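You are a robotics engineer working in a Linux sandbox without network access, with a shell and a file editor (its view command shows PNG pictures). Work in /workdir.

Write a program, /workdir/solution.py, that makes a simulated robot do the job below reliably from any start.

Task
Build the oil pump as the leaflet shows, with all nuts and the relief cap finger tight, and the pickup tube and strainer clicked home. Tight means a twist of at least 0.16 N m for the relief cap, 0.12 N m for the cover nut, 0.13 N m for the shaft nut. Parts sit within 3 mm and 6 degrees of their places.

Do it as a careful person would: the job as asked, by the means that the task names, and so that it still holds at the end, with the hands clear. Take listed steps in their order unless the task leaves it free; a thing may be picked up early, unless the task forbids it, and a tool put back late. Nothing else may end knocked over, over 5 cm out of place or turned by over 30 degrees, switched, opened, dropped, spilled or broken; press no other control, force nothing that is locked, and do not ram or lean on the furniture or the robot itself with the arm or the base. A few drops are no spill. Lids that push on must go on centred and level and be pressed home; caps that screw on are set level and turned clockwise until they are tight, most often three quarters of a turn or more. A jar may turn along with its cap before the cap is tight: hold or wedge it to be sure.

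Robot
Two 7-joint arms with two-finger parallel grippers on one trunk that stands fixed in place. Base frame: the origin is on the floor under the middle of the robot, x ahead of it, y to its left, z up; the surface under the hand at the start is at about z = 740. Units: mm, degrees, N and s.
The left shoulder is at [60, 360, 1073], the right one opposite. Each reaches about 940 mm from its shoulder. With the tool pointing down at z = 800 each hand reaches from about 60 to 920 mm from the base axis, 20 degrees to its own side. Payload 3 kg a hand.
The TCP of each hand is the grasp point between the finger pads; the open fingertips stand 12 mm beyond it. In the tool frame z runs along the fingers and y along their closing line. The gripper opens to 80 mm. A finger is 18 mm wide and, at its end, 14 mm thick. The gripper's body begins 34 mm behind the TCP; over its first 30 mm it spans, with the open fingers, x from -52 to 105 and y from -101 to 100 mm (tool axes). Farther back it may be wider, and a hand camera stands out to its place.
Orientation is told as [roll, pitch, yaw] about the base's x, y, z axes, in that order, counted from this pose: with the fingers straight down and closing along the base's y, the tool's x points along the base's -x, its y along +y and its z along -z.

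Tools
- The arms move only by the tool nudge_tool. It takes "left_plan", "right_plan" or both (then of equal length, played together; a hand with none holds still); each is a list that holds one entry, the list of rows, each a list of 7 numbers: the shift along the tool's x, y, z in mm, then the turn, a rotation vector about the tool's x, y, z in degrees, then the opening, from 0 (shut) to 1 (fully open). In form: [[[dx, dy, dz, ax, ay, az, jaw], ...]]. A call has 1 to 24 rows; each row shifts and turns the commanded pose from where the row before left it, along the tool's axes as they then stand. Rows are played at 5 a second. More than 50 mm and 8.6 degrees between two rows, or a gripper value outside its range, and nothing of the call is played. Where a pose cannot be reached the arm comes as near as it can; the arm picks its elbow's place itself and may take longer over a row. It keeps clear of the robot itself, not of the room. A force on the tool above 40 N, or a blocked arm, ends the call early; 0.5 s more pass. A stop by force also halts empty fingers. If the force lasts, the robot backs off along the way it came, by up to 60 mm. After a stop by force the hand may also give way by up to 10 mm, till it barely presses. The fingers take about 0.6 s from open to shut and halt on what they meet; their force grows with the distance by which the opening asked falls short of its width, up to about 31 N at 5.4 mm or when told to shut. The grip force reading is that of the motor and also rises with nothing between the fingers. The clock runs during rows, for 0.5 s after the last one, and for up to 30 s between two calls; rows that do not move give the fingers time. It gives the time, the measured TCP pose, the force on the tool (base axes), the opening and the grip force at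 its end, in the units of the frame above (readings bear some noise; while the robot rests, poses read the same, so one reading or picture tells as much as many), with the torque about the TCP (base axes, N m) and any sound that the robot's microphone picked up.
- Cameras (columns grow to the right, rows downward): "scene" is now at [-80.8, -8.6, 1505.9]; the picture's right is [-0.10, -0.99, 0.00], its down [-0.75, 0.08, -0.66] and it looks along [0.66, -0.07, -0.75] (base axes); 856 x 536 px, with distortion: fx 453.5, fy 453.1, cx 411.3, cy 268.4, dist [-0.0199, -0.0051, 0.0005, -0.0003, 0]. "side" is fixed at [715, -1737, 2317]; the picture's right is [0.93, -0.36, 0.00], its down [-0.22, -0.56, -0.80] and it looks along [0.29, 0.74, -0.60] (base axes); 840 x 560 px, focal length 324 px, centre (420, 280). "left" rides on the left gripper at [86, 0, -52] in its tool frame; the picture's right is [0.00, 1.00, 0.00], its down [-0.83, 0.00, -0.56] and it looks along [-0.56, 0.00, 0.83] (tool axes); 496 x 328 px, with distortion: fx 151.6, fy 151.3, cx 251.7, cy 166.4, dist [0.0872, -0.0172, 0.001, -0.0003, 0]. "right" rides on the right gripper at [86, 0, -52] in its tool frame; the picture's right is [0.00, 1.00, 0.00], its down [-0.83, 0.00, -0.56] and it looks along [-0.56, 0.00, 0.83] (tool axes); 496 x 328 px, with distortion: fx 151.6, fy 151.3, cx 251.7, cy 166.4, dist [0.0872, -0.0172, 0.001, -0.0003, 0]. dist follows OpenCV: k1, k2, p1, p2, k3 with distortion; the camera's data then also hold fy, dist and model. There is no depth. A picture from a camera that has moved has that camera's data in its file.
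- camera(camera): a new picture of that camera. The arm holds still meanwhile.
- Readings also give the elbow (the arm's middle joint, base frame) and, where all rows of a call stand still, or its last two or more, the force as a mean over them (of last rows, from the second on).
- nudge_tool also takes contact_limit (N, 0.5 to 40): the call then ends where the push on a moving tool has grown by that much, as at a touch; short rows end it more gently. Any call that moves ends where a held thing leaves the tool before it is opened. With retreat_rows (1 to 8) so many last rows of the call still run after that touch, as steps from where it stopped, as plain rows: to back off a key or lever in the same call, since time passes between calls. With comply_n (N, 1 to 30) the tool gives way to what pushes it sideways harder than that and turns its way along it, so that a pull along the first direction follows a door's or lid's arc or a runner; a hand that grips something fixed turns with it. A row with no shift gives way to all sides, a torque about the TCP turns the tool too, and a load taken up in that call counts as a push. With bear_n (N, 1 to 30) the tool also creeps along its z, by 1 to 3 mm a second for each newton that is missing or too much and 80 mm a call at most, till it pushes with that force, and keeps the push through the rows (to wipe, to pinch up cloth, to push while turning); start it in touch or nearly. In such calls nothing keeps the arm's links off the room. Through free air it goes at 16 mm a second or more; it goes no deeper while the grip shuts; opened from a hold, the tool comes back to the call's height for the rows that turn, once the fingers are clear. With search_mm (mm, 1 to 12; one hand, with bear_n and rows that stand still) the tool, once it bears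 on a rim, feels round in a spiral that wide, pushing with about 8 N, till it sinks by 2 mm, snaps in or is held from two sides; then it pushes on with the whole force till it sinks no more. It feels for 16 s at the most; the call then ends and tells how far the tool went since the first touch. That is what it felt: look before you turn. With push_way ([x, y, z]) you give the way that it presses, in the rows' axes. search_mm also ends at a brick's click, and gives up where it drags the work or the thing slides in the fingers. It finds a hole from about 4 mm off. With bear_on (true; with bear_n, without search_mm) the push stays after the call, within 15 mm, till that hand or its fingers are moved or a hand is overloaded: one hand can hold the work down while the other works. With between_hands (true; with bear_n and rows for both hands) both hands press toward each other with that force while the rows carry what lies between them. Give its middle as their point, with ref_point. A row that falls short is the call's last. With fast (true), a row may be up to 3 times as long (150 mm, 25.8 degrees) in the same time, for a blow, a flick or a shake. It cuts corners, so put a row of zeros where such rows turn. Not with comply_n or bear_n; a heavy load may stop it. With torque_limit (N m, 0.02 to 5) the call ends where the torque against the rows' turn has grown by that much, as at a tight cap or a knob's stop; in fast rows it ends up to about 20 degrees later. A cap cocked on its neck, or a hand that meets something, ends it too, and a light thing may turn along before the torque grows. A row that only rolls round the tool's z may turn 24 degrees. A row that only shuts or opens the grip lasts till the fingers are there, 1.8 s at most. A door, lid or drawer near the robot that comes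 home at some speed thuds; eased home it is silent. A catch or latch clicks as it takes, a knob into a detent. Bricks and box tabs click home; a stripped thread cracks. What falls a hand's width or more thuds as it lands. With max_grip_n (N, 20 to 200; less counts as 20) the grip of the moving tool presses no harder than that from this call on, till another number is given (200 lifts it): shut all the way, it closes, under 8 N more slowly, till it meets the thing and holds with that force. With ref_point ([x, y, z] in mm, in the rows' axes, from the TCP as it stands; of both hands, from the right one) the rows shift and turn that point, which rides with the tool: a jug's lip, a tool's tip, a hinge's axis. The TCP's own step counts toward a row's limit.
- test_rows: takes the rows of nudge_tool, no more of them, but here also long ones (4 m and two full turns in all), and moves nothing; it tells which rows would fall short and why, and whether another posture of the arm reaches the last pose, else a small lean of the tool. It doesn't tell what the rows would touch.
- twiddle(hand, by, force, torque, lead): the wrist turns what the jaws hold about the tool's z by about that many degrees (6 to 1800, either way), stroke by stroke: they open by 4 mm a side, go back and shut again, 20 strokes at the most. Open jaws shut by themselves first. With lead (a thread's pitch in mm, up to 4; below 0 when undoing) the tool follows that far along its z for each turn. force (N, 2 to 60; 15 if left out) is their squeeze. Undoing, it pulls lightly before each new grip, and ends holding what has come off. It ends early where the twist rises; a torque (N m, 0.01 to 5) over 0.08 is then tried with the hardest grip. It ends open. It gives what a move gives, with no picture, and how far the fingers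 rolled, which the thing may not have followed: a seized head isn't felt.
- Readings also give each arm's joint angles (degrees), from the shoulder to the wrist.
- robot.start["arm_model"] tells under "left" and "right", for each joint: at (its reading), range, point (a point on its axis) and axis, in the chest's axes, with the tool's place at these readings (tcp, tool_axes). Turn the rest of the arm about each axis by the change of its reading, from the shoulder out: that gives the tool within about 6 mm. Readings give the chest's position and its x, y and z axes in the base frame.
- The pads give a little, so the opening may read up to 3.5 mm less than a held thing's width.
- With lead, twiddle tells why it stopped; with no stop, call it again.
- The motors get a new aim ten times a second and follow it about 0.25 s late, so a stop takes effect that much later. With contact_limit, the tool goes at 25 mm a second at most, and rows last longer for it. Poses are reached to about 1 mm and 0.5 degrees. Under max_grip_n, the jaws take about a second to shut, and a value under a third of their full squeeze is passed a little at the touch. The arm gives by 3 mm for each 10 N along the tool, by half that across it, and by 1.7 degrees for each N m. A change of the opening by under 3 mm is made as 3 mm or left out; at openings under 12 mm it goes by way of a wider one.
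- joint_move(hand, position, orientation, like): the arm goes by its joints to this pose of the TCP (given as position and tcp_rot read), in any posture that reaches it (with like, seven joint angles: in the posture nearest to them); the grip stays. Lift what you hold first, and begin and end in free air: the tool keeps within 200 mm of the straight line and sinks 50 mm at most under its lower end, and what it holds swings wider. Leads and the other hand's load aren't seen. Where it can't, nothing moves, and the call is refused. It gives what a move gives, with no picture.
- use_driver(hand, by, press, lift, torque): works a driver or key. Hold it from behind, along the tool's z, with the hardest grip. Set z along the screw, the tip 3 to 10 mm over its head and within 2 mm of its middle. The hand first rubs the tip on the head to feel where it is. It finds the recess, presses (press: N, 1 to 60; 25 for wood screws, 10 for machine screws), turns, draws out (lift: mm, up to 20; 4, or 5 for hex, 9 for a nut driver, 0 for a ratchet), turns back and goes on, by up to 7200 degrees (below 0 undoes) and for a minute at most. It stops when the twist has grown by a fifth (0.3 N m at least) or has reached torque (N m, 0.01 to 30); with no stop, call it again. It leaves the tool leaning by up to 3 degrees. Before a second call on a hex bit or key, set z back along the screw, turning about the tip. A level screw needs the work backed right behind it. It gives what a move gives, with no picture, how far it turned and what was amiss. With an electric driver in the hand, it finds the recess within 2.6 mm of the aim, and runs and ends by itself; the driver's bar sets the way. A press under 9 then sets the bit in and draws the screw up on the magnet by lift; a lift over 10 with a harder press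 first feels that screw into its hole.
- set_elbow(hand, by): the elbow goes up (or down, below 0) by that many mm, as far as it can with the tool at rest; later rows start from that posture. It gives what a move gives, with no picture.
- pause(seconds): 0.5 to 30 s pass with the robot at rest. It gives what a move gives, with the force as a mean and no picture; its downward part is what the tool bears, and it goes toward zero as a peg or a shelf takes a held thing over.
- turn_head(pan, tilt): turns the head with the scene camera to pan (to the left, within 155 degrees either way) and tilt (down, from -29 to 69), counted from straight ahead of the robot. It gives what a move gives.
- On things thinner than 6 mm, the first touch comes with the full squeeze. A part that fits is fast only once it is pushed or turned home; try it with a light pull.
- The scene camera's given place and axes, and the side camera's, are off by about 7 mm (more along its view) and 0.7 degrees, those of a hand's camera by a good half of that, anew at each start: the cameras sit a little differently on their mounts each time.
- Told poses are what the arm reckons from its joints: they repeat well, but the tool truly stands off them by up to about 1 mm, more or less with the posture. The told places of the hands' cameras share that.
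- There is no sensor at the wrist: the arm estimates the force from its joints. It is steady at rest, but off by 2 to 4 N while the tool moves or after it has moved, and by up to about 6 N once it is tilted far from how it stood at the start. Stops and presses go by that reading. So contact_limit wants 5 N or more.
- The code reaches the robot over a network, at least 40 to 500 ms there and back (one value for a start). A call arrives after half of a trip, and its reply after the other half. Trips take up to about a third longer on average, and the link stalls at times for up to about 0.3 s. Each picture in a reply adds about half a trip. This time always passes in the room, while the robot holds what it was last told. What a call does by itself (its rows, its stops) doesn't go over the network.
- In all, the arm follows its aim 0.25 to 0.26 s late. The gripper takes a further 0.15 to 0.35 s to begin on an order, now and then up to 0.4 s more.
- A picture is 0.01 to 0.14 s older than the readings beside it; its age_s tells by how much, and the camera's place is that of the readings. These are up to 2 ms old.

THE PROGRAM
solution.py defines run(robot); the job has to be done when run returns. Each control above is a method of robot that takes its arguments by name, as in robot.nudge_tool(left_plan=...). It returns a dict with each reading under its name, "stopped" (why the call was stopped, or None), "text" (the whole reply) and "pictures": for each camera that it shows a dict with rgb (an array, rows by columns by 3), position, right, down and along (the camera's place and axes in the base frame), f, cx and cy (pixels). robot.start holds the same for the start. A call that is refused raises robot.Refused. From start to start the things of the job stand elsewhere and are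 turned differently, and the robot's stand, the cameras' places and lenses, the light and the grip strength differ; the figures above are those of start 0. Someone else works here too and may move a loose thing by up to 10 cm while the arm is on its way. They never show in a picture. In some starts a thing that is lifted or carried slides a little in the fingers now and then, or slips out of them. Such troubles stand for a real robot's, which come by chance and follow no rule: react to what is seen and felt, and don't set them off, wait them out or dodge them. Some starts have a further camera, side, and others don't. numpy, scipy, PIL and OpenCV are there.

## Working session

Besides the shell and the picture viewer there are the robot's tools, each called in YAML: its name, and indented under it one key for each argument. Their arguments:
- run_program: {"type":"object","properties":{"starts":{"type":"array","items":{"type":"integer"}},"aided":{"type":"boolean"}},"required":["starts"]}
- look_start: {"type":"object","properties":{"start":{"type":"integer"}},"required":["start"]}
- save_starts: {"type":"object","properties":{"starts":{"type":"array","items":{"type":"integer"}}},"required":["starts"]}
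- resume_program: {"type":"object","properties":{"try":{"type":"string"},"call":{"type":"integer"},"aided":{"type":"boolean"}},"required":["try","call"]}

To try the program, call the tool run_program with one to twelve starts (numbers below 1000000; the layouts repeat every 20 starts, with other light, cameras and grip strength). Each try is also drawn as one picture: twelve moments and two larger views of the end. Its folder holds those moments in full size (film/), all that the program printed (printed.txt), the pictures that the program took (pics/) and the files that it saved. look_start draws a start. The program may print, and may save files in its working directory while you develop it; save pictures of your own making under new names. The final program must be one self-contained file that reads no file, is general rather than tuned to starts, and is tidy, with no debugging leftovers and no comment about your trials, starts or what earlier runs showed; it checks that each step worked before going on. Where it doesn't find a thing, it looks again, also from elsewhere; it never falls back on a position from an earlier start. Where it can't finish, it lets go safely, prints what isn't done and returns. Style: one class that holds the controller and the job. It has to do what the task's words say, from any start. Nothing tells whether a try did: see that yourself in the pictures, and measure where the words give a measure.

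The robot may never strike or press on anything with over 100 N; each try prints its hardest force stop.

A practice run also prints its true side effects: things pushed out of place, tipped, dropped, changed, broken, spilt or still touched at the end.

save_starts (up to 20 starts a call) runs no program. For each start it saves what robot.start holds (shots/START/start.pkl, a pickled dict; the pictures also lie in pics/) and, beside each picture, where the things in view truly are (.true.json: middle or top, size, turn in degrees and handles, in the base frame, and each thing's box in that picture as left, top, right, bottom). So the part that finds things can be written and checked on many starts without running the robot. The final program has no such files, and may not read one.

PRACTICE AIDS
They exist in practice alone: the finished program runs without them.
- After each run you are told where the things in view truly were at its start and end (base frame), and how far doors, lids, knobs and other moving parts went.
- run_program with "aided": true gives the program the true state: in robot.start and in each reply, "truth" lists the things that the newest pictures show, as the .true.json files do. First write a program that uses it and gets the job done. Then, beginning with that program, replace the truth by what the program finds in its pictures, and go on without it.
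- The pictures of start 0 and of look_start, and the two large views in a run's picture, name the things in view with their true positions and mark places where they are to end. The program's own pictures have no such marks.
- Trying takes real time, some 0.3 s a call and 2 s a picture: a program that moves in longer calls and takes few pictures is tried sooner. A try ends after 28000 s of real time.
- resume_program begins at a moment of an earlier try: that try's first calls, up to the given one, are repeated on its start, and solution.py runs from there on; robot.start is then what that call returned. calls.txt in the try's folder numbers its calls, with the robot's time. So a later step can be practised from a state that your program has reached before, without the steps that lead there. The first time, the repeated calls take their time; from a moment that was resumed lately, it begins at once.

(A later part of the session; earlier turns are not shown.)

```bash
cd /workdir; cat src/80_job.py
```

```text
    # ----------------------------------------------------------------------- taking and setting down

    def seat_goal(self, seat):
        """Where a part is held when it is home, or when it is let go to sink home by itself."""
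        part = make_part(seat.name, placed(self.body, [*seat.place, 0]), self.body[2], 0, seat.foot + seat.drop)
        lean = 1 if seat.thread else 58.5 if seat.name == "tube" else 27
        return goal_for(part, seat.period, seat.sweeps, lean, -1.5 if seat.thread else 1.5)

    def free_spots(self, part, near):
        """Places on the bench with room all round for a part, those first that are near and easy to reach."""
        cells = survey_grid(TABLE)[::15, ::15][ndimage.binary_erosion(self.bench, iterations=45)[::15, ::15]]
        things = [self.pump_pieces()] + [pieces_of(other) for other in self.loose if other is not part]
        size = max(part.kind.radius, part.kind.height / 2 * (part.tilt > 0))
        cells = [cell for cell in cells if not any(covers(thing, cell, size + 45) for thing in things)]
        costs = [apart(cell, near) / 300 + sum(min(strain(hand, pose_at(cell + 30 * UP, 0)), 2) for hand in HANDS)
                 + sum(covers(thing, cell, size + 80) for thing in things) / 2 for cell in cells]
        spots_found = []
        for index in np.argsort(costs):
            if all(apart(cells[index], other) > 70 for other in spots_found):
                spots_found.append(cells[index])
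        return spots_found[:8]

    def stopovers(self, part, near, rough=False):
        """Goals on the bench for a part: first those that right it, then those that only give it more room."""
        tilts = [righting(part)] + [tilt for tilt in part.kind.lies if max(righting(part), 45) < tilt <= part.tilt]
        for tilt, spot in itertools.product([part.tilt] if rough else tilts, self.free_spots(part, near)):
            yield from goals_at(part.name, spot, tilt)

    def room(self, but, turn=0):
        return {hand: self.obstacles(hand, but, turn) for hand in HANDS}

    def next_move(self, part, hands=HANDS):
        """The plan that takes a part to its seat or to a better place on the bench.

        It goes to the bench if it is not its turn, if it has fallen over or may lie propped on something, or to spare
        a leaning grip. If it cannot be taken properly, or has been missed twice, a rough grip moves it to open ground.
        """
        misses = sum(apart(place, middle_of(part)) < 30 for place in self.misses)
        turn, ways = self.turn_of(part), grips(part) if misses < 2 else []
        solids, later, home = self.room([part]), self.room([part], turn), self.seat_goal(SEATS[turn])
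        propped = any(covers(pieces_of(other), along_axis(part, height), 10) for other in self.loose
                      if other is not part for height in (0, part.kind.height))
        ready = turn == self.fitted and (part.tilt == 0 or (part.name == "tube" and not propped))
        plan = plan_move(hands, part, ways, home, solids) if ready else None
        if plan and plan.lean <= 2:
            return Record(**vars(plan), direct=True)
        for rough in (False,) if plan else (False, True):
            ways = usable(hands, rough_grips(part, 8 + 4 * misses) if rough else ways, solids)
            for goal in self.stopovers(part, middle_of(part), rough) if ways else ():
                relay = plan_move(hands, part, ways, goal, solids)
                if relay and (plan is None or relay.lean < plan.lean) and (rough or leads_on(goal, home, later)):
                    return Record(**vars(relay), direct=False)
        return plan and Record(**vars(plan), direct=True)

    def best_move(self, parts):
        """The plan for the one of these parts that is easiest to move on, or None."""
        plans = filter(None, map(self.next_move, parts))
        return min(plans, key=lambda plan: (not plan.direct, plan.cost), default=None)

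    def gets_hemmed_in(self, part):
        """Whether the growing pump will make a part harder to take by the time of its turn."""
        return (apart(middle_of(part), self.body) < 220 and awkwardness(part, self.room([part], self.turn_of(part)))
                > awkwardness(part, self.room([part])) + 2)

    def frees(self, other, part):
        """Whether a part can be taken once another one beside it is gone."""
        return apart(middle_of(part), middle_of(other)) < 160 and awkwardness(part, self.room([part, other])) < np.inf

    def choose(self, seat):
        """The next move on the way to filling a seat.

        Parts that the growing pump would hem in are moved aside first, and so are those that block the wanted one.
        """
        if self.lost_at is not None or not any(part.name == seat.name for part in self.loose):
            self.search()
        due = [part for part in self.loose if part.name == seat.name]
        later = [part for part in self.loose if self.fitted < self.turn_of(part) < len(SEATS)]
        blocking = (other for other in later if any(self.frees(other, part) for part in due))
        plan = self.best_move(filter(self.gets_hemmed_in, later)) or self.best_move(due) or self.best_move(blocking)
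        if plan is None:
            self.snags, self.misses = [], []
            for part in due:
                self.lose(part)
            raise Mishap("there is no way to take it" if due else "it was not found")
        return plan

    def fetch(self, seat):
        """Takes up the part for a seat, by way of the bench if need be, and returns the plan for putting it in."""
        for _ in range(7):
            plan = self.choose(seat)
            if plan.direct and seat.name in BULKY:
                self.locate_body(plan.hand, plan.put[3])
            for sure in (False, True):
                plan = self.next_move(self.inspect(plan.hand, plan.part, plan.pick[3]), [plan.hand])
                if plan is None or self.hover(plan) or sure:
                    break
            if plan:
                self.grasp(plan)
                if plan.direct:
                    return plan
                self.set_down(plan.hand, plan.goal, plan.put[3])
        raise Mishap("there is no way to take it")

    def hover(self, plan):
        """Takes the open hand over a part and tells whether the part is still there."""
        part = plan.part
        self.travel(plan.hand, shifted(plan.pick, (top_of(part) + 29 - plan.pick[2]) * UP), plan.opening)
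        found = match_part([self.look(plan.hand)], part, 12)
        return found.score > 0.3 and apart(found.foot, part.foot) < 3

    def grasp(self, plan):
        """Takes hold of a part. Where the fingers meet something, they are kept away from there in the next try."""
        hand, part, pick = plan.hand, plan.part, plan.pick
        self.misses.append(middle_of(part))
        if self.move(hand, pick, step=5, contact_limit=8) and self.pose(hand)[2] > pick[2] + 2:
            tips = [piece @ axes_of(pick).T + pick[:3] for piece in finger_pieces(plan.opening + 10)[:2]]
            self.snags += [solid(tip, -4) for tip in tips]
            self.lose(part)
            raise Mishap("the fingers met something on their way down")
        self.set_jaws(hand, 0)
        held = taken(part, plan) if plan.rough else in_hand(part, pose_at(self.pose(hand)[:3], *pick[3:]))
        leeway = 80 if plan.rough else 8 if part.tilt or plan.lean > 2 else 2.5
        if not -2.5 < self.reading(hand, "grip_width") - held.width < leeway:
            self.set_jaws(hand, plan.opening)
            self.lose(part)
            raise Mishap("the fingers did not close on it")
        self.forget(part)
        self.held[hand], self.snags, self.misses, self.sought = held, [], [], False

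    def release(self, hand, opening):
        self.held[hand] = None
        if self.opening[hand] == 0:
            self.set_jaws(hand, opening)

    def set_down(self, hand, goal, yaw):
        """Stands or lays the part in a hand on the bench."""
        put = put_near(self.held[hand], goal, yaw)
        self.travel(hand, shifted(put, 22 * UP))
        self.lower(hand, put[2] - 4)
        axes = axes_of(put) @ self.held[hand].axes
        self.loose.append(make_part(goal.name, middle_of(goal), bearing(axes[:, 0] + axes[:, 2]), goal.tilt))
        self.release(hand, self.held[hand].release)
        self.shift(hand, 45 * UP, step=12)
        if goal.tilt not in (0, *goal.kind.lies):
            self.lose(self.loose[-1])

    def recover(self, hand):
        """Frees a hand after a mishap; what it holds goes back on the bench."""
        if not self.held[hand] and self.opening[hand] == 0 and self.reading(hand, "grip_width") > 5:
            self.set_jaws(hand, min(self.reading(hand, "grip_width") + 11, 80))
        if self.pose(hand)[2] < 900:
            self.shift(hand, 45 * UP, step=8)
        if self.held[hand]:
            self.begun, solids = None, self.obstacles(hand)
            for goal in self.stopovers(self.held[hand], self.pose(hand)):
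                put = best_put(hand, self.held[hand], goal, solids, {})[1]
                if put is not None:
                    self.set_down(hand, goal, put[3])
                    return
            raise Mishap("there is no room to set it down")

    # ----------------------------------------------------------------------- fitting

    def feel_for_hole(self, hand):
        """Lets the part in a hand feel round for its hole; tells whether it sank or is held from two sides."""
        start = self.pose(hand)
        self.play(hand, [(self.aim[hand], 0)] * 3, bear_n=10, search_mm=3.5, push_way=(-axes_of(start)[2]).tolist())
        self.aim[hand] = self.pose(hand)
        return self.pose(hand)[2] < start[2] - 1.5 or apart(self.pose(hand), start) < 1.2

    def wind_down(self, hand, put, sweep):
        """Turns a gear to and fro under a light push till it sinks into mesh, or over the flats of its shaft."""
        touch, pivot = self.aim[hand], self.aim[hand][:3] + axes_of(self.aim[hand]) @ self.held[hand].foot
        steps = np.linspace(0, sweep, sweep // 25 + 1)
        for turn in steps[1:] if put[3] - touch[3] < sweep / 2 else steps[-2::-1]:
            self.move(hand, shifted(swivel(touch, pivot, put[3] - turn), -3.5 * UP), turn=4)
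            if self.pose(hand)[2] < touch[2] - 2.2:
                return
        self.move(hand, lifted(self.aim[hand], self.pose(hand)[2] + 2))

    def insert(self, hand, seat, put, sweep):
        """Lowers the part in a hand into its place, as far as it goes without force."""
        end, in_hole = put[2] + seat.thread, False
        self.move(hand, shifted(put, (seat.entry + 4 - seat.foot - seat.drop) * UP), step=4, contact_limit=7)
        for attempt in range(6):
            self.lower(hand, end - 2.5 * (not seat.drop))
            left = self.pose(hand)[2] - end
            if left < (1.5 if seat.thread else 3.5) or (in_hole and left < (9 if seat.clicks else 7)):
                return
            if seat.keyed and attempt % 3 < 2 and left < seat.keyed - seat.foot + 6:
                self.wind_down(hand, put, sweep)
            else:
                in_hole = self.feel_for_hole(hand)
            if self.reading(hand, "grip_width") < self.held[hand].width - 4:
                raise Mishap("it has turned in the fingers")
        raise Mishap("it did not go in")

    def feel_top(self, hand, seat):
        """Sets the fingertips on a part that the hand has let go, and returns how far above its seat it stands."""
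        sort, start = KINDS[seat.name], self.aim[hand]
        place = placed(self.body, [*seat.place, seat.foot + sort.crown + 12.3])
        opening, solids = (sort.width - 8) * (sort.width > 20), self.obstacles(hand)
        points = gripper_points(opening)
        poses = [pose_at(place, start[3] + turn, pitch) for pitch in (0, start[4]) for turn in (0, 30, -30, 60, -60)]
        touch = min(poses, key=lambda pose: strain(hand, pose) + crowding(points, pose, solids)
                    + np.abs(pose - start)[3] / 20 + abs(pose[4]) / 4)
        touch[2] += 9 * np.sin(np.radians(abs(touch[4])))
        above = shifted(touch, 12 * UP)
        self.play(hand, [(lifted(start, above[2]), self.opening[hand]), (above, self.opening[hand])])
        self.set_jaws(hand, opening)
        self.lower(hand, touch[2] - 5)
        return self.pose(hand)[2] - touch[2]

    def press_home(self, hand, most):
        """Pushes down, by no more than most, till something clicks or the push is a firm one, and eases off."""
        start = self.pose(hand)[2]
        for _ in range(int(most / 2) + 6):
            if ("snap" in self.sounds or self.pose(hand)[2] < start - most or self.shift(hand, -2 * UP)
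                    or self.reading(hand, "contact_force")[2] > 31):
                break
        self.move(hand, lifted(self.aim[hand], self.pose(hand)[2]))

    def push_home(self, hand, seat):
        """Lets go of a part in its place and makes sure that it is home."""
        if seat.clicks:
            self.press_home(hand, 9)
            if "snap" not in self.sounds and self.pose(hand)[2] > self.begun.put[2] + 3:
                raise Mishap("it did not click home")
        self.release(hand, KINDS[seat.name].release)
        if seat.drop > KINDS[seat.name].height:
            return
        proud = self.feel_top(hand, seat)
        if proud > 1.5 or (seat.clicks and "snap" not in self.sounds):
            before = self.pose(hand)[2]
            self.press_home(hand, proud + 3)
            proud -= before - self.pose(hand)[2]
        self.begun.proud = proud
        self.shift(hand, 15 * UP, step=8)
        if abs(proud) > 3 or (seat.clicks and "snap" not in self.sounds):
            raise Mishap(f"it stands {proud:.0f} mm off its seat")

    def take_again(self, seat):
        """Grips the part anew that was left in its place before it was home."""
        plan, sort = self.begun, KINDS[seat.name]
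        self.locate_body(plan.hand, plan.put[3])
        plan.put = put_near(plan.held, self.seat_goal(seat), plan.put[3])
        grip = shifted(plan.put, max(plan.proud, 0) * UP)
        self.travel(plan.hand, lifted(grip, max(grip[2], seat.foot + sort.height) + 30), sort.release)
        self.move(plan.hand, grip, step=4, contact_limit=7)
        self.set_jaws(plan.hand, 0)
        if self.reading(plan.hand, "grip_width") < sort.width - 3:
            self.begun, self.lost_at = None, grip[:3] if self.lost_at is None else self.lost_at
            raise Mishap("it is not in its place")
        self.lost_at = None

    def fit(self, seat):
        """Brings a part to its seat, or goes on with one that was left there, and makes sure that it is home."""
        fresh = self.begun is None
        if fresh:
            plan = self.fetch(seat)
            if seat.name not in BULKY:
                self.locate_body(plan.hand, plan.put[3])
            plan.held, plan.proud, self.sounds = self.held[plan.hand], 0.0, ""
            plan.put = put_near(plan.held, self.seat_goal(seat), plan.put[3])
            self.travel(plan.hand, shifted(plan.put, (seat.top + 12 - seat.foot - seat.drop) * UP))
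            self.begun = plan
        else:
            plan = self.begun
            self.take_again(seat)
        if fresh or not seat.thread:
            self.held[plan.hand] = plan.held
            self.insert(plan.hand, seat, plan.put, plan.sweep)
        if seat.thread:
            self.screw(plan.hand, seat, plan.put, plan.sweep, fresh)
        else:
            self.push_home(plan.hand, seat)
        self.begun = None

    # ----------------------------------------------------------------------- screwing

    def run_down(self, hand, seat, put, sweep, next_yaw):
        """Starts a nut on its thread and spins it to a little short of its seat, with its flats set for the next yaw.

        The strokes give way to the side force, so that the hand finds the thread's axis, which is returned.
        """
        def turned_on(pose, angle):
            return shifted(yawed(pose, -angle), -PITCH * angle / 360 * UP)

        total, jaw = (seat.thread / PITCH - 0.15) * 360, KINDS[seat.name].release
        total -= (total - put[3] + next_yaw) % 60
        axis = self.pose(hand)[:3] + axes_of(put) @ self.held[hand].foot
        pressed = pose_at(self.aim[hand][:3] - 3 * UP, put[3])
        self.move(hand, pressed, turned_on(pressed, sweep), turn=12)
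        self.held[hand] = None
        for done in np.arange(sweep, total - 1, sweep):
            axis = axis + 0.07 * np.clip(self.reading(hand, "contact_force"), -10, 10)
            start = pose_at(at_height(axis, put[2] + seat.thread - PITCH * done / 360 + 1), put[3])
            end = turned_on(start, min(sweep, total - done))
            self.play(hand, [(self.aim[hand], jaw), (start, jaw), (start, 0), (end, 0)], 1, 24, torque_limit=0.6)
            self.trim(hand, 0.3 * UP)
            if self.reading(hand, "grip_width") < KINDS[seat.name].width - 3:
                raise Mishap("it has come off its thread")
        return axis

    def tighten(self, hand, seat, start, sweep, strokes, bracing=None):
        """Turns a nut in short steps from a start pose on, till it is tight.

        It is tight once it has thrice held its twist with some to spare, or its corners force the fingers apart.
        The twist is the fall of the wrist's moment as the fingers open.
        """
        sort, narrowest, firm = KINDS[seat.name], np.inf, 0
        for _ in range(strokes):
            self.move(hand, start, opening=sort.release, **({} if start[4] else {"step": 1, "turn": 24}))
            self.trim(hand, 0.7 * UP)
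            slack = self.reading(hand, "moment")[2]
            for turn in range(12, sweep + 1, 12):
                if bracing:
                    self.brace(bracing)
                shut = [(yawed(start, 12 - turn), 0)] * (self.opening[hand] > 0)
                self.play(hand, shut + [(yawed(start, -turn), 0)])
                wider = self.reading(hand, "grip_width") - sort.width
                if wider < -3:
                    raise Mishap("it has come off its thread")
                narrowest = min(narrowest, wider)
                forced = narrowest < 0.8 and narrowest + 0.45 < wider < sort.width / 6
                if firm or forced or self.reading(hand, "moment")[2] - slack > seat.twist:
                    self.call("pause", seconds=0.5)
                    loaded = self.reading(hand, "moment")[2]
                    self.set_jaws(hand, sort.release)
                    slack = self.reading(hand, "moment")[2]
                    firm = firm + 1 if loaded - slack > 1.4 * seat.twist else 0
                    if firm == 3 or (forced and loaded - slack > 0.7 * seat.twist):
                        return
            if self.opening[hand] == 0:
                self.set_jaws(hand, sort.release)
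        raise Mishap("it did not get tight")

    def brace(self, way):
        """Presses the holder's fingertips against the drive gear, unless they still press on it."""
        holder, inward = way.holder, axes_of(way.brace)[:, 2]
        if self.reading(holder, "contact_force") @ inward > -12:
            self.move(holder, shifted(way.brace, -10 * inward), step=5, contact_limit=10)
            self.trim(holder, 0.7)
            self.move(holder, shifted(way.brace, -8 * inward), shifted(way.brace, 6 * inward), step=2, contact_limit=6)
            self.play(holder, [(self.aim[holder], 0)] * 3, bear_n=20, bear_on=True)

    def screw(self, hand, seat, put, sweep, fresh):
        """Screws a nut tight; a fresh one is still at the top of its thread."""
        way = self.plan_bracing() if seat.name == "shaft nut" else None
        axis = self.run_down(hand, seat, put, sweep, way.start[3] if way else put[3]) if fresh else put[:3]
        self.release(hand, KINDS[seat.name].release)
        if way is None:
            self.tighten(hand, seat, pose_at(at_height(axis, put[2] + 0.3), put[3]), sweep, 3 * 360 // sweep)
            return
        back = shifted(way.brace, -40 * axes_of(way.brace)[:, 2])
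        self.travel(way.holder, back, 0)
        try:
            self.brace(way)
            self.follow(way.turner, self.route(way.turner, shifted(way.start, 25 * UP), 33), 33)
            self.tighten(way.turner, seat, way.start, 60, 18, way)
        finally:
            self.set_jaws(way.turner, 33)
            self.park(way.turner)
            self.follow(way.holder, [back])
            self.park(way.holder)

    def plan_bracing(self):
        shaft = placed(self.body, [*LONG_SHAFT, 0])
        way = min((bracing(holder, shaft, -yaw * SIDE[holder], self.obstacles(holder))
                   for holder in HANDS for yaw in range(60, 121, 10)), key=lambda way: way.cost)
        if way.cost == np.inf:
            raise Mishap("there is no room to hold the drive gear")
        return way

    # ----------------------------------------------------------------------- the job

    def attempt(self, step, name):
        """Tries a step several times, with both hands freed after each mishap; tells whether it worked."""
        for _ in range(12):
            try:
                for hand in set(HANDS) - self.parked if self.troubled else ():
                    self.recover(hand)
                self.troubled = False
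                step()
                return True
            except (Mishap, self.robot.Refused) as trouble:
                self.troubled = True
                print(f"{name}: {trouble}")
        return False

    def build(self):
        if self.attempt(self.survey, "survey"):
            for seat in SEATS:
                if not self.attempt(functools.partial(self.fit, seat), seat.name):
                    break
                self.fitted += 1
        for hand in sorted(HANDS, key=lambda hand: hand in self.parked):
            self.attempt(functools.partial(self.park, hand), f"{hand} arm")
        left = [seat.name for seat in SEATS[self.fitted:]]
        print("Not fitted: " + ", ".join(left) if left else "The pump is built.")


def run(robot):
    PumpBuilder(robot).build()
```

```bash
cd /workdir; cat dev/tw.py; cat dev/hook.py; cat dev/full.py; ls runs | tail -30
```

```text
import glob,re,sys,ast
for r in sys.argv[1:]:
    L=open(f'/workdir/runs/{r}/log.txt').read().splitlines(); n=0
    for i,l in enumerate(L):
        if l=='> tight':
            n+=1
            if n in(1,6): continue
            k=max(j for j in range(i) if L[j]=='> tighten'); o=[]; lastp=False
            for x in L[k:i]:
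                m=re.match(r'#(\d+) t\S+ (\S+) ([lr]) (\[.*?\]) (\[.*?\]) F(\[.*?\]) M(\S+) w(\S+) g(\S+)',x)
                if not m: continue
                if 'pause' in m[2]:
                    if lastp: lastp=False; continue
                    lastp=True; hand=m[3]
                    if m[3]!=H: lastp=False; continue
                else: H=m[3]; lastp=False
                o.append(('P' if 'pause' in m[2] else '')+(f"o{float(m[7]):.2f}" if m[9]=='0' else f"{ast.literal_eval(m[5])[2]:.0f}:{float(m[7]):.2f}/{m[8]}"))
                if m[9]!='0': g=m[9]
            print(r[-3:],n,'g'+g,' '.join(o[-15:]))

import pickle, time, traceback
KNOWN={h+k for h in HANDS for k in('_position','_tcp_rot','_contact_force','_moment','_grip_width','_grasp_force','_joint angles','_elbow','_mean force')}|{h+" joints allow a turn about the tool's z of" for h in HANDS}|{'clock','chest position','chest axes','head pan, tilt','stopped','stops so far'}
class Spy:
    """wraps the robot: logs calls, saves pictures"""
    def __init__(s,robot): s.r=robot; s.start=robot.start; s.n=0; s.last=robot.start; s.tag='x'; s.truth=None; s.Refused=robot.Refused; s.log=open('log.txt','w'); s.job=None; s.t0=time.process_time(); s.budget=600
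    def __getattr__(s,name):
        def f(**kw):
            if time.process_time()-s.t0>(s.budget): raise RuntimeError('cpu budget')
            o=getattr(s.r,name)(**kw); s.n+=1
            if 'left_position' in o:
                s.last=o; hs=[h for h in HANDS if h+'_plan' in kw or kw.get('hand')==h] or HANDS
                for h in hs:
                    ex={k:v for k,v in kw.items() if not k.endswith('_plan') and k!='hand'}
                    extra=[l[:200] for l in o["text"].split("\n") if l.split(':')[0] not in KNOWN]
                    st=(o['stopped'] or '').replace("the force on the tool changed by as much as was asked","touch").split("; the commanded")[0]
                    print(f"#{s.n} t{o['clock']} {name[:5]}{len(kw.get(h+'_plan',[[]])[0])} {h[0]} {o[h+'_position']} {o[h+'_tcp_rot']} F{o[h+'_contact_force']} M{o[h+'_moment'][2]} w{o[h+'_grip_width']} g{o[h+'_grasp_force']:.0f} j{[int(a) for a in o[h+'_joint angles']]}",ex or '',st,extra or '',file=s.log,flush=True)
            elif name=='camera':
                h=kw['camera']; d=dict(o['pictures'][h]); d['read']={k:v for k,v in s.last.items() if k not in('pictures','arm_model','text','truth')}; d['truth']=s.truth=o.get('truth'); d['hand']=h
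                j=s.job; d['mount']=j.mount.get(h); d['body']=j.body; d['held']=slim(j.held.get(h)); d['loose']=[slim(p) for p in j.loose]; d['nfit']=j.fitted
                pickle.dump(d,open(f'{s.n:04d}_{s.tag}.pkl','wb')); print(f'#{s.n} camera {h} {s.tag}',file=s.log,flush=True)
            else: print(f'#{s.n} {name}',o['text'][:300].replace('\n',' | '),file=s.log,flush=True)
            return o
        return f
def slim(p): return p and {k:v for k,v in vars(p).items() if k!='kind'}

NM={'long-shaft gear':'long gear','short-shaft gear':'short gear','relief plunger':'plunger','relief spring':'spring','flanged bush':'bush','pump cover':'cover','pickup tube':'tube','pickup strainer':'strainer'}
I=lambda a:np.rint(a).astype(int).tolist()
feels=[]
def instrument(j,spy):
    def say(*a): print('>',*a,file=spy.log,flush=True)
    def wrapm(name,pre=None,post=None):
        f=getattr(j,name)
        def g(*a,**k):
            if pre: pre(*a,**k)
            r=f(*a,**k)
            if post: post(r,*a,**k)
            return r
        setattr(j,name,g)
    def tag(t): spy.tag=t.replace(' ','-')
    def near(name,p):
        T=[t for t in spy.truth or [] if NM.get(t['name'],t['name'])==name]
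        return min(T,key=lambda t:np.linalg.norm(np.subtract(t['centre'],p))) if T else None
    def tdiff(p):
        m=middle_of(p); t=near(p.name,m)
        return f"true-est {np.round(np.subtract(t['centre'],m),1).tolist()} yaw {t['yaw']}/{p.yaw:.0f} tilt {t['tilt']}" if t else ''
    def heldtrue(hand):
        h=j.held[hand]
        if h and spy.truth:
            P=j.pose(hand); A=axes_of(P); m=P[:3]+A@middle_of(h); t=near(h.name,m)
            if t:
                d=np.subtract(t['centre'],m); say('held',h.name,(A.T@d).round(1).tolist(),'tilt',t['tilt'])
                if np.abs(d).max()>2 or t['tilt']>2: print(f"  #{spy.n} SLID {h.name} tool {(A.T@d).round(1).tolist()} tilt {t['tilt']}")
    def bodytrue():
        t=near('oil pump body',[600,0,770])
        return (np.r_[np.array(t['centre'][:2])-23.4*heading(t['yaw'])[:2],t['yaw']]-j.body).round(1).tolist() if t else ''
    wrapm('survey',lambda:tag('survey'),lambda r:print(f"survey t{j.state['clock']:.0f} n{len(j.loose)}",[(p.name,p.tilt,round(p.score,2)) for p in j.loose if p.score<.45 or (p.tilt and p.name!='tube')]))
    wrapm('fit',lambda s:say('FIT',s.name,j.fitted),lambda r,s:say('DONE',s.name))
    old={}
    wrapm('search',lambda:(old.update({id(p):p for p in j.loose}),tag('search'),print(f'  #{spy.n} search',j.lost_at is not None and I(j.lost_at))),lambda r:print('   found',[(p.name,I(middle_of(p)),p.tilt,round(float(p.score),2)) for p in j.loose if id(p) not in old]))
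    wrapm('inspect',lambda h,p,y:tag('nadir_'+p.name),lambda r,h,p,y:say('inspect',p.name,round(r.score,2),(middle_of(r)-middle_of(p)).round(1).tolist(),tdiff(r)))
    wrapm('hover',lambda pl:(tag('hover_'+pl.part.name),say('plan',pl.hand,'direct' if pl.direct else 'ROUGH' if pl.rough else 'RELAY',round(pl.cost,1),I(pl.pick),I(pl.put),pl.sweep)),lambda r,pl:r or print(f'  #{spy.n} hover doubt',pl.part.name))
    wrapm('locate_body',lambda h,y:tag('body'),lambda r,h,y:(say('body',j.body.round(1).tolist(),bodytrue()),heldtrue(h)))
    wrapm('look_across',None,lambda r,h,y:say('across',I((j.pose(h)[:3]-at_height(j.body,0))@about_z(j.body[2])),r is not None))
    wrapm('feel_top',None,lambda r,h,s:(say('proud',round(r,1)),abs(r)>1.2 and print(f'  #{spy.n} proud {s.name} {r:.1f}')))
    wrapm('feel_for_hole',lambda h:say('feel'),lambda r,h:feels.append(j.held[h].name.split()[-1]+'' if r else j.held[h].name+f'!{spy.n}'))
    wrapm('wind_down',lambda *a:say('wind'))
    wrapm('take_again',lambda s:print(f'  #{spy.n} take again',s.name))
    wrapm('set_down',lambda h,g,y:print(f'  #{spy.n} set down',g.name,g.tilt,'ROUGH'*(j.held[h].width==9)))
    wrapm('recover',lambda h:print(f'  #{spy.n} recover',h))
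    wrapm('tighten',lambda *a:say('tighten'),lambda *a:say('tight'))
    def inhand(h,seat,*a):
        if seat.name in BULKY: tag('held_'+seat.name); j.look(h); heldtrue(h)
    wrapm('insert',inhand)
def run(robot):
    spy=Spy(robot); j=PumpBuilder(spy); spy.job=j; t0=time.process_time(); instrument(j,spy)
    try: j.build()
    except Exception: traceback.print_exc(file=__import__('sys').stdout)
    print('feels',' '.join(feels))
    print(f"end t{j.state['clock']:.0f} cpu{time.process_time()-t0:.0f} calls{spy.n}")
034_start215
034_start216
034_start217
034_start218
034_start219
034_start227
035_start300
035_start301
035_start302
035_start303
035_start304
035_start305
035_start306
035_start307
035_start308
035_start309
035_start310
035_start311
036_start312
036_start313
036_start314
036_start315
036_start316
036_start317
036_start318
036_start319
036_start321
036_start327
036_start331
036_start339
```

```bash
cd /workdir; cat src/70_control.py; grep -n "SEATS" -A22 src/40_parts.py | head -60; grep -n "nut" src/*.py | head -40
```

```text
# --------------------------------------------------------------------------- the controller and the job

class Mishap(Exception):
    """A step did not work out; it can be tried again."""


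class PumpBuilder:
    """Drives the robot and builds the pump."""

    def __init__(self, robot):
        self.robot, self.state = robot, robot.start
        self.aim = {hand: self.pose(hand) for hand in HANDS}
        self.opening = dict.fromkeys(HANDS, 80.0)
        self.mount = {hand: np.zeros(6) for hand in HANDS}
        self.held = dict.fromkeys(HANDS)
        self.parked, self.sounds, self.troubled, self.sought = set(), "", False, False
        self.body = self.bench = self.lost_at = self.begun = None
        self.walls, self.snags, self.misses, self.loose, self.fitted = [], [], [], [], 0
        self.patterns = itertools.cycle([((320, 480, 630, 780), 90, 70), ((280, 430, 580, 730), -90, 0),
                                         ((360, 520, 680, 830), 0, 130)])

    # ----------------------------------------------------------------------- moving

    def call(self, control, **arguments):
        """Runs a control that gives readings and returns why it was stopped, if it was."""
        self.state = getattr(self.robot, control)(**arguments)
        self.sounds += str(self.state.get("heard", ""))
        return self.state["stopped"] or ("out of reach" if "out of reach" in self.state["text"] else None)

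    def reading(self, hand, name):
        return np.array(self.state[f"{hand}_{name}"], float)

    def pose(self, hand):
        place, (roll, pitch, yaw) = self.reading(hand, "position"), self.reading(hand, "tcp_rot")
        wrist = bearing(place - shoulder(hand)) + SIDE[hand] * self.reading(hand, "joint angles")[6]
        return np.array([*place, wrist + wrap(yaw - wrist), pitch, roll])

    def play(self, hand, legs, step=45.0, turn=8.0, **options):
        """Takes a hand along legs, each a pose and an opening, and returns why it was stopped, if it was.

        Rows count from the commanded pose, so that is kept as the hand's aim.
        """
        self.parked.discard(hand)
        stops = [(self.aim[hand], None)]
        for goal, opening in legs:
            stops += [(pose, opening) for pose in steps_along([stops[-1][0], goal], step, turn)[1:] or [goal]]
        for first in range(0, len(stops) - 1, 24):
            batch = stops[first:first + 25]
            rows = [row_between(a, b, opening) for (a, _), (b, opening) in zip(batch, batch[1:])]
            stopped = self.call("nudge_tool", **{f"{hand}_plan": [rows]}, **options)
            self.aim[hand], self.opening[hand] = batch[-1]
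            if "on the row's line" in self.state["text"]:
                self.aim[hand] = nearest_between(batch[0][0], batch[-1][0], self.pose(hand))
            elif stopped:
                self.aim[hand] = self.pose(hand)
            if self.held[hand] and self.reading(hand, "grip_width") < self.held[hand].width / 2:
                self.lost_at, self.held[hand] = self.pose(hand)[:3], None
                raise Mishap("it slipped out of the fingers")
            if stopped:
                return stopped
        return None

    def move(self, hand, *poses, opening=None, **options):
        opening = self.opening[hand] if opening is None else opening
        corners = steps_along([self.aim[hand], *poses], 1e4, 1e4)
        return self.play(hand, [(pose, opening) for pose in corners[1:] or corners], **options)

    def shift(self, hand, vector, **options):
        return self.move(hand, shifted(self.aim[hand], vector), **options)

    def lower(self, hand, z):
        """Lowers a hand gently to a height, or till it touches something."""
        return self.move(hand, lifted(self.aim[hand], z), step=2, contact_limit=7)

    def trim(self, hand, share):
        """Takes a share of the gap between a free hand and its aim for a drift of the commanded pose."""
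        self.aim[hand] = shifted(self.aim[hand], share * (self.pose(hand) - self.aim[hand])[:3])

    def set_jaws(self, hand, opening):
        self.move(hand, opening=opening)

    def turn_of(self, part):
        """The number of the first empty seat that takes a part."""
        return next((n for n in range(self.fitted, len(SEATS)) if SEATS[n].name == part.name), len(SEATS))

    def pump_pieces(self, turn=None):
        """The pieces of the pump, as it is now or as it will be at a later seat's turn."""
        pieces = BODY_PIECES + [piece for seat in SEATS[:turn or self.fitted] for piece in seat.pieces]
        return [] if self.body is None else [placed(self.body, piece) for piece in pieces]

    def obstacles(self, hand, but=(), turn=0):
        """The solids that a hand has to keep clear of, now or at a later turn; among them is the other hand at rest."""
        resting = hull(block((200, -440 * SIDE[hand], 985), (400, -680 * SIDE[hand], 1400)))
        parts = [part for part in self.loose if self.turn_of(part) >= turn and all(part is not other for other in but)]
        return ([resting] + self.walls + self.snags + [solid(piece) for piece in self.pump_pieces(turn)]
                + [solid(piece - 3 * UP * (part.name == "rack"), 1.5) for part in parts for piece in pieces_of(part)])

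    def outline(self, hand, opening=None):
        """Points on a gripper and on what it holds, in the tool's frame."""
        if self.held[hand]:
            return np.vstack([gripper_points(self.reading(hand, "grip_width")), skin(pieces_of(self.held[hand]), 6)])
        return gripper_points(max(self.opening[hand], opening or 0))

    def route(self, hand, goal, opening=None):
        """The poses of a short, clear way: up as far as need be, round the shoulder, and down."""
        start, points, solids = self.aim[hand], self.outline(hand, opening), self.obstacles(hand)
        heights = np.arange(min(start[2], goal[2]), 1040, 20)
        if apart(start, goal) > 130 and self.loose:
            solids.append(solid(block((0, -1000, TABLE), (1200, 1000, max(map(top_of, self.loose))))))
        for least, pull, z in itertools.product((10, 2), (0, 70, 160), heights):
            ends = [lifted(end, max(z, end[2])) for end in (start, goal)]
            way = [ends[0], *swing(hand, *ends, pull), ends[1]]
            path = steps_along(way, 20, 10)
            if (all(strain(hand, pose) < np.inf for pose in path if np.abs(pose - start).max() > 10)
                    and all(gaps(points, pose, solids).min() >= least for pose in [path[-1], *path])):
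                return [*way, goal]
        return None

    def travel(self, hand, goal, opening=None):
        """Takes a hand to a pose through free air, once the other hand is at rest."""
        self.park(HANDS[hand == "left"])
        self.follow(hand, self.route(hand, goal, opening), opening)

    def follow(self, hand, way, opening=None):
        stopped = self.move(hand, *way, opening=opening) if way else "no clear way"
        if stopped == "out of reach":
            self.park(hand)
        if stopped:
            raise Mishap(f"the {hand} arm did not arrive: {stopped}")
        gap = self.pose(hand) - self.aim[hand]
        gap[3:] = wrap(gap[3:]) * (np.abs(wrap(gap[3:])).max() > 0.8)
        if np.linalg.norm(gap[:3]) > 3 or gap[3:].any():
            self.aim[hand] = self.aim[hand] + gap
            self.move(hand, way[-1])
        self.trim(hand, 0.25)
        if abs(self.reading(hand, "joint angles")[2]) > 30 and abs(way[-1][4]) < 10:
            self.call("set_elbow", hand=hand, by=100)

    def park(self, hand):
        """Takes a hand to its side, out of the other's way, and its arm back to its usual posture."""
        if hand in self.parked:
            return
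        rest = pose_at((340, 560 * SIDE[hand], 1000), 0)
        way = self.route(hand, rest)
        if way is None or self.move(hand, *way):
            self.move(hand, lifted(self.aim[hand], rest[2]))
        if np.abs(self.reading(hand, "joint angles") - REST_ANGLES).max() > 20:
            self.call("joint_move", hand=hand, position=rest[:3].tolist(), orientation=[0, 0, 0], like=REST_ANGLES)
            self.aim[hand] = rest
        self.parked.add(hand)

    # ----------------------------------------------------------------------- looking

    def look(self, hand):
        pose, load = self.pose(hand), self.held[hand]
        view = make_view(self.robot.camera(camera=hand)["pictures"][hand], axes_of(pose))
        view.tcp, view.hand = pose[:3], hand
        remount(view, self.mount[hand])
        hide_gripper(view, self.reading(hand, "grip_width"), pieces_of(load) if load else ())
        add_colour_maps(view)
        if rack_among(self.loose):
            discount_rack(view, rack_among(self.loose))
        return view

    def look_from(self, hand, poses, opening=None):
        """A picture from the first of these poses that has room, or None."""
        self.park(HANDS[hand == "left"])
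        points, solids = self.outline(hand, opening), self.obstacles(hand)
        clear = (pose for pose in poses if strain(hand, pose) < 1.3 and gaps(points, pose, solids).min() > 11)
        for way in filter(None, (self.route(hand, pose, opening) for pose in itertools.islice(clear, 12))):
            self.follow(hand, way, opening)
            return self.look(hand)
        return None

    def look_at(self, hand, place, height, yaw, back=0.0, opening=None):
        """A picture from as near as there is room to this height over a place, this yaw and this far back."""
        changes = sorted(itertools.product(range(-270, 271, 15), range(0, 200, 15), range(0, 130, 15)),
                         key=lambda change: 0.25 * abs(change[0]) + change[1] + 0.9 * change[2])
        poses = (viewpoint(place, height + higher, yaw + turn, back + further) for turn, further, higher in changes)
        return self.look_from(hand, poses, opening)

    def look_across(self, hand, yaw):
        """A picture of the pump from beside it, so that the part in the hand does not hang over its open bores."""
        centre, pump = at_height(self.body, FACE), self.pump_pieces()
        poses = [viewpoint(centre, height, yaw + turn, 45, side * aside) for turn in range(-270, 271, 15)
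                 for height in (130, 160, 190) for side in (1, -1) for aside in (100, 120, 140)]
        poses.sort(key=lambda pose: apart(pose, self.aim[hand]) + 2 * apart(pose, centre) + pose[2]
                   + abs(pose[3] - yaw) / 4)
        return self.look_from(hand, (pose for pose in poses if not covers(pump, pose, 45)))

src/40_parts.py:68:    "cover nut": kind(4, "grey", [drum(0, 3, 11), hexagon(3, 11, 16)], (16.5, 15.5, 38, 26), flats=60,
src/40_parts.py:72:    "shaft nut": kind(1, "warm", [drum(0, 3, 13), hexagon(3, 11, 19)], (16.5, 18.5, 42, 31), flats=60, hue=BRASS,
src/45_close.py:19:    """The turn of a nut, from how sharply the picture changes across the edges of its top."""
src/45_close.py:107:    if "nut" in part.name:
src/60_plan.py:31:    *(seat("cover nut", place, 790.4, 803, thread=8.6, twist=0.12, **SCREWED) for place in STUDS),
src/60_plan.py:33:    seat("shaft nut", LONG_SHAFT, 831.6, 845, thread=9.4, twist=0.13, **SCREWED),
src/60_plan.py:49:    """The proper ways to take a part, each with a cost for its lean or for missing a nut's flats."""
src/60_plan.py:211:    """How one hand's shut fingertips, from this yaw, keep the drive gear from turning while the other turns the nut.
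src/80_job.py:282:        """Starts a nut on its thread and spins it to a little short of its seat, with its flats set for the next yaw.
src/80_job.py:306:        """Turns a nut in short steps from a start pose on, till it is tight.
src/80_job.py:348:        """Screws a nut tight; a fresh one is still at the top of its thread."""
src/80_job.py:349:        way = self.plan_bracing() if seat.name == "shaft nut" else None
```

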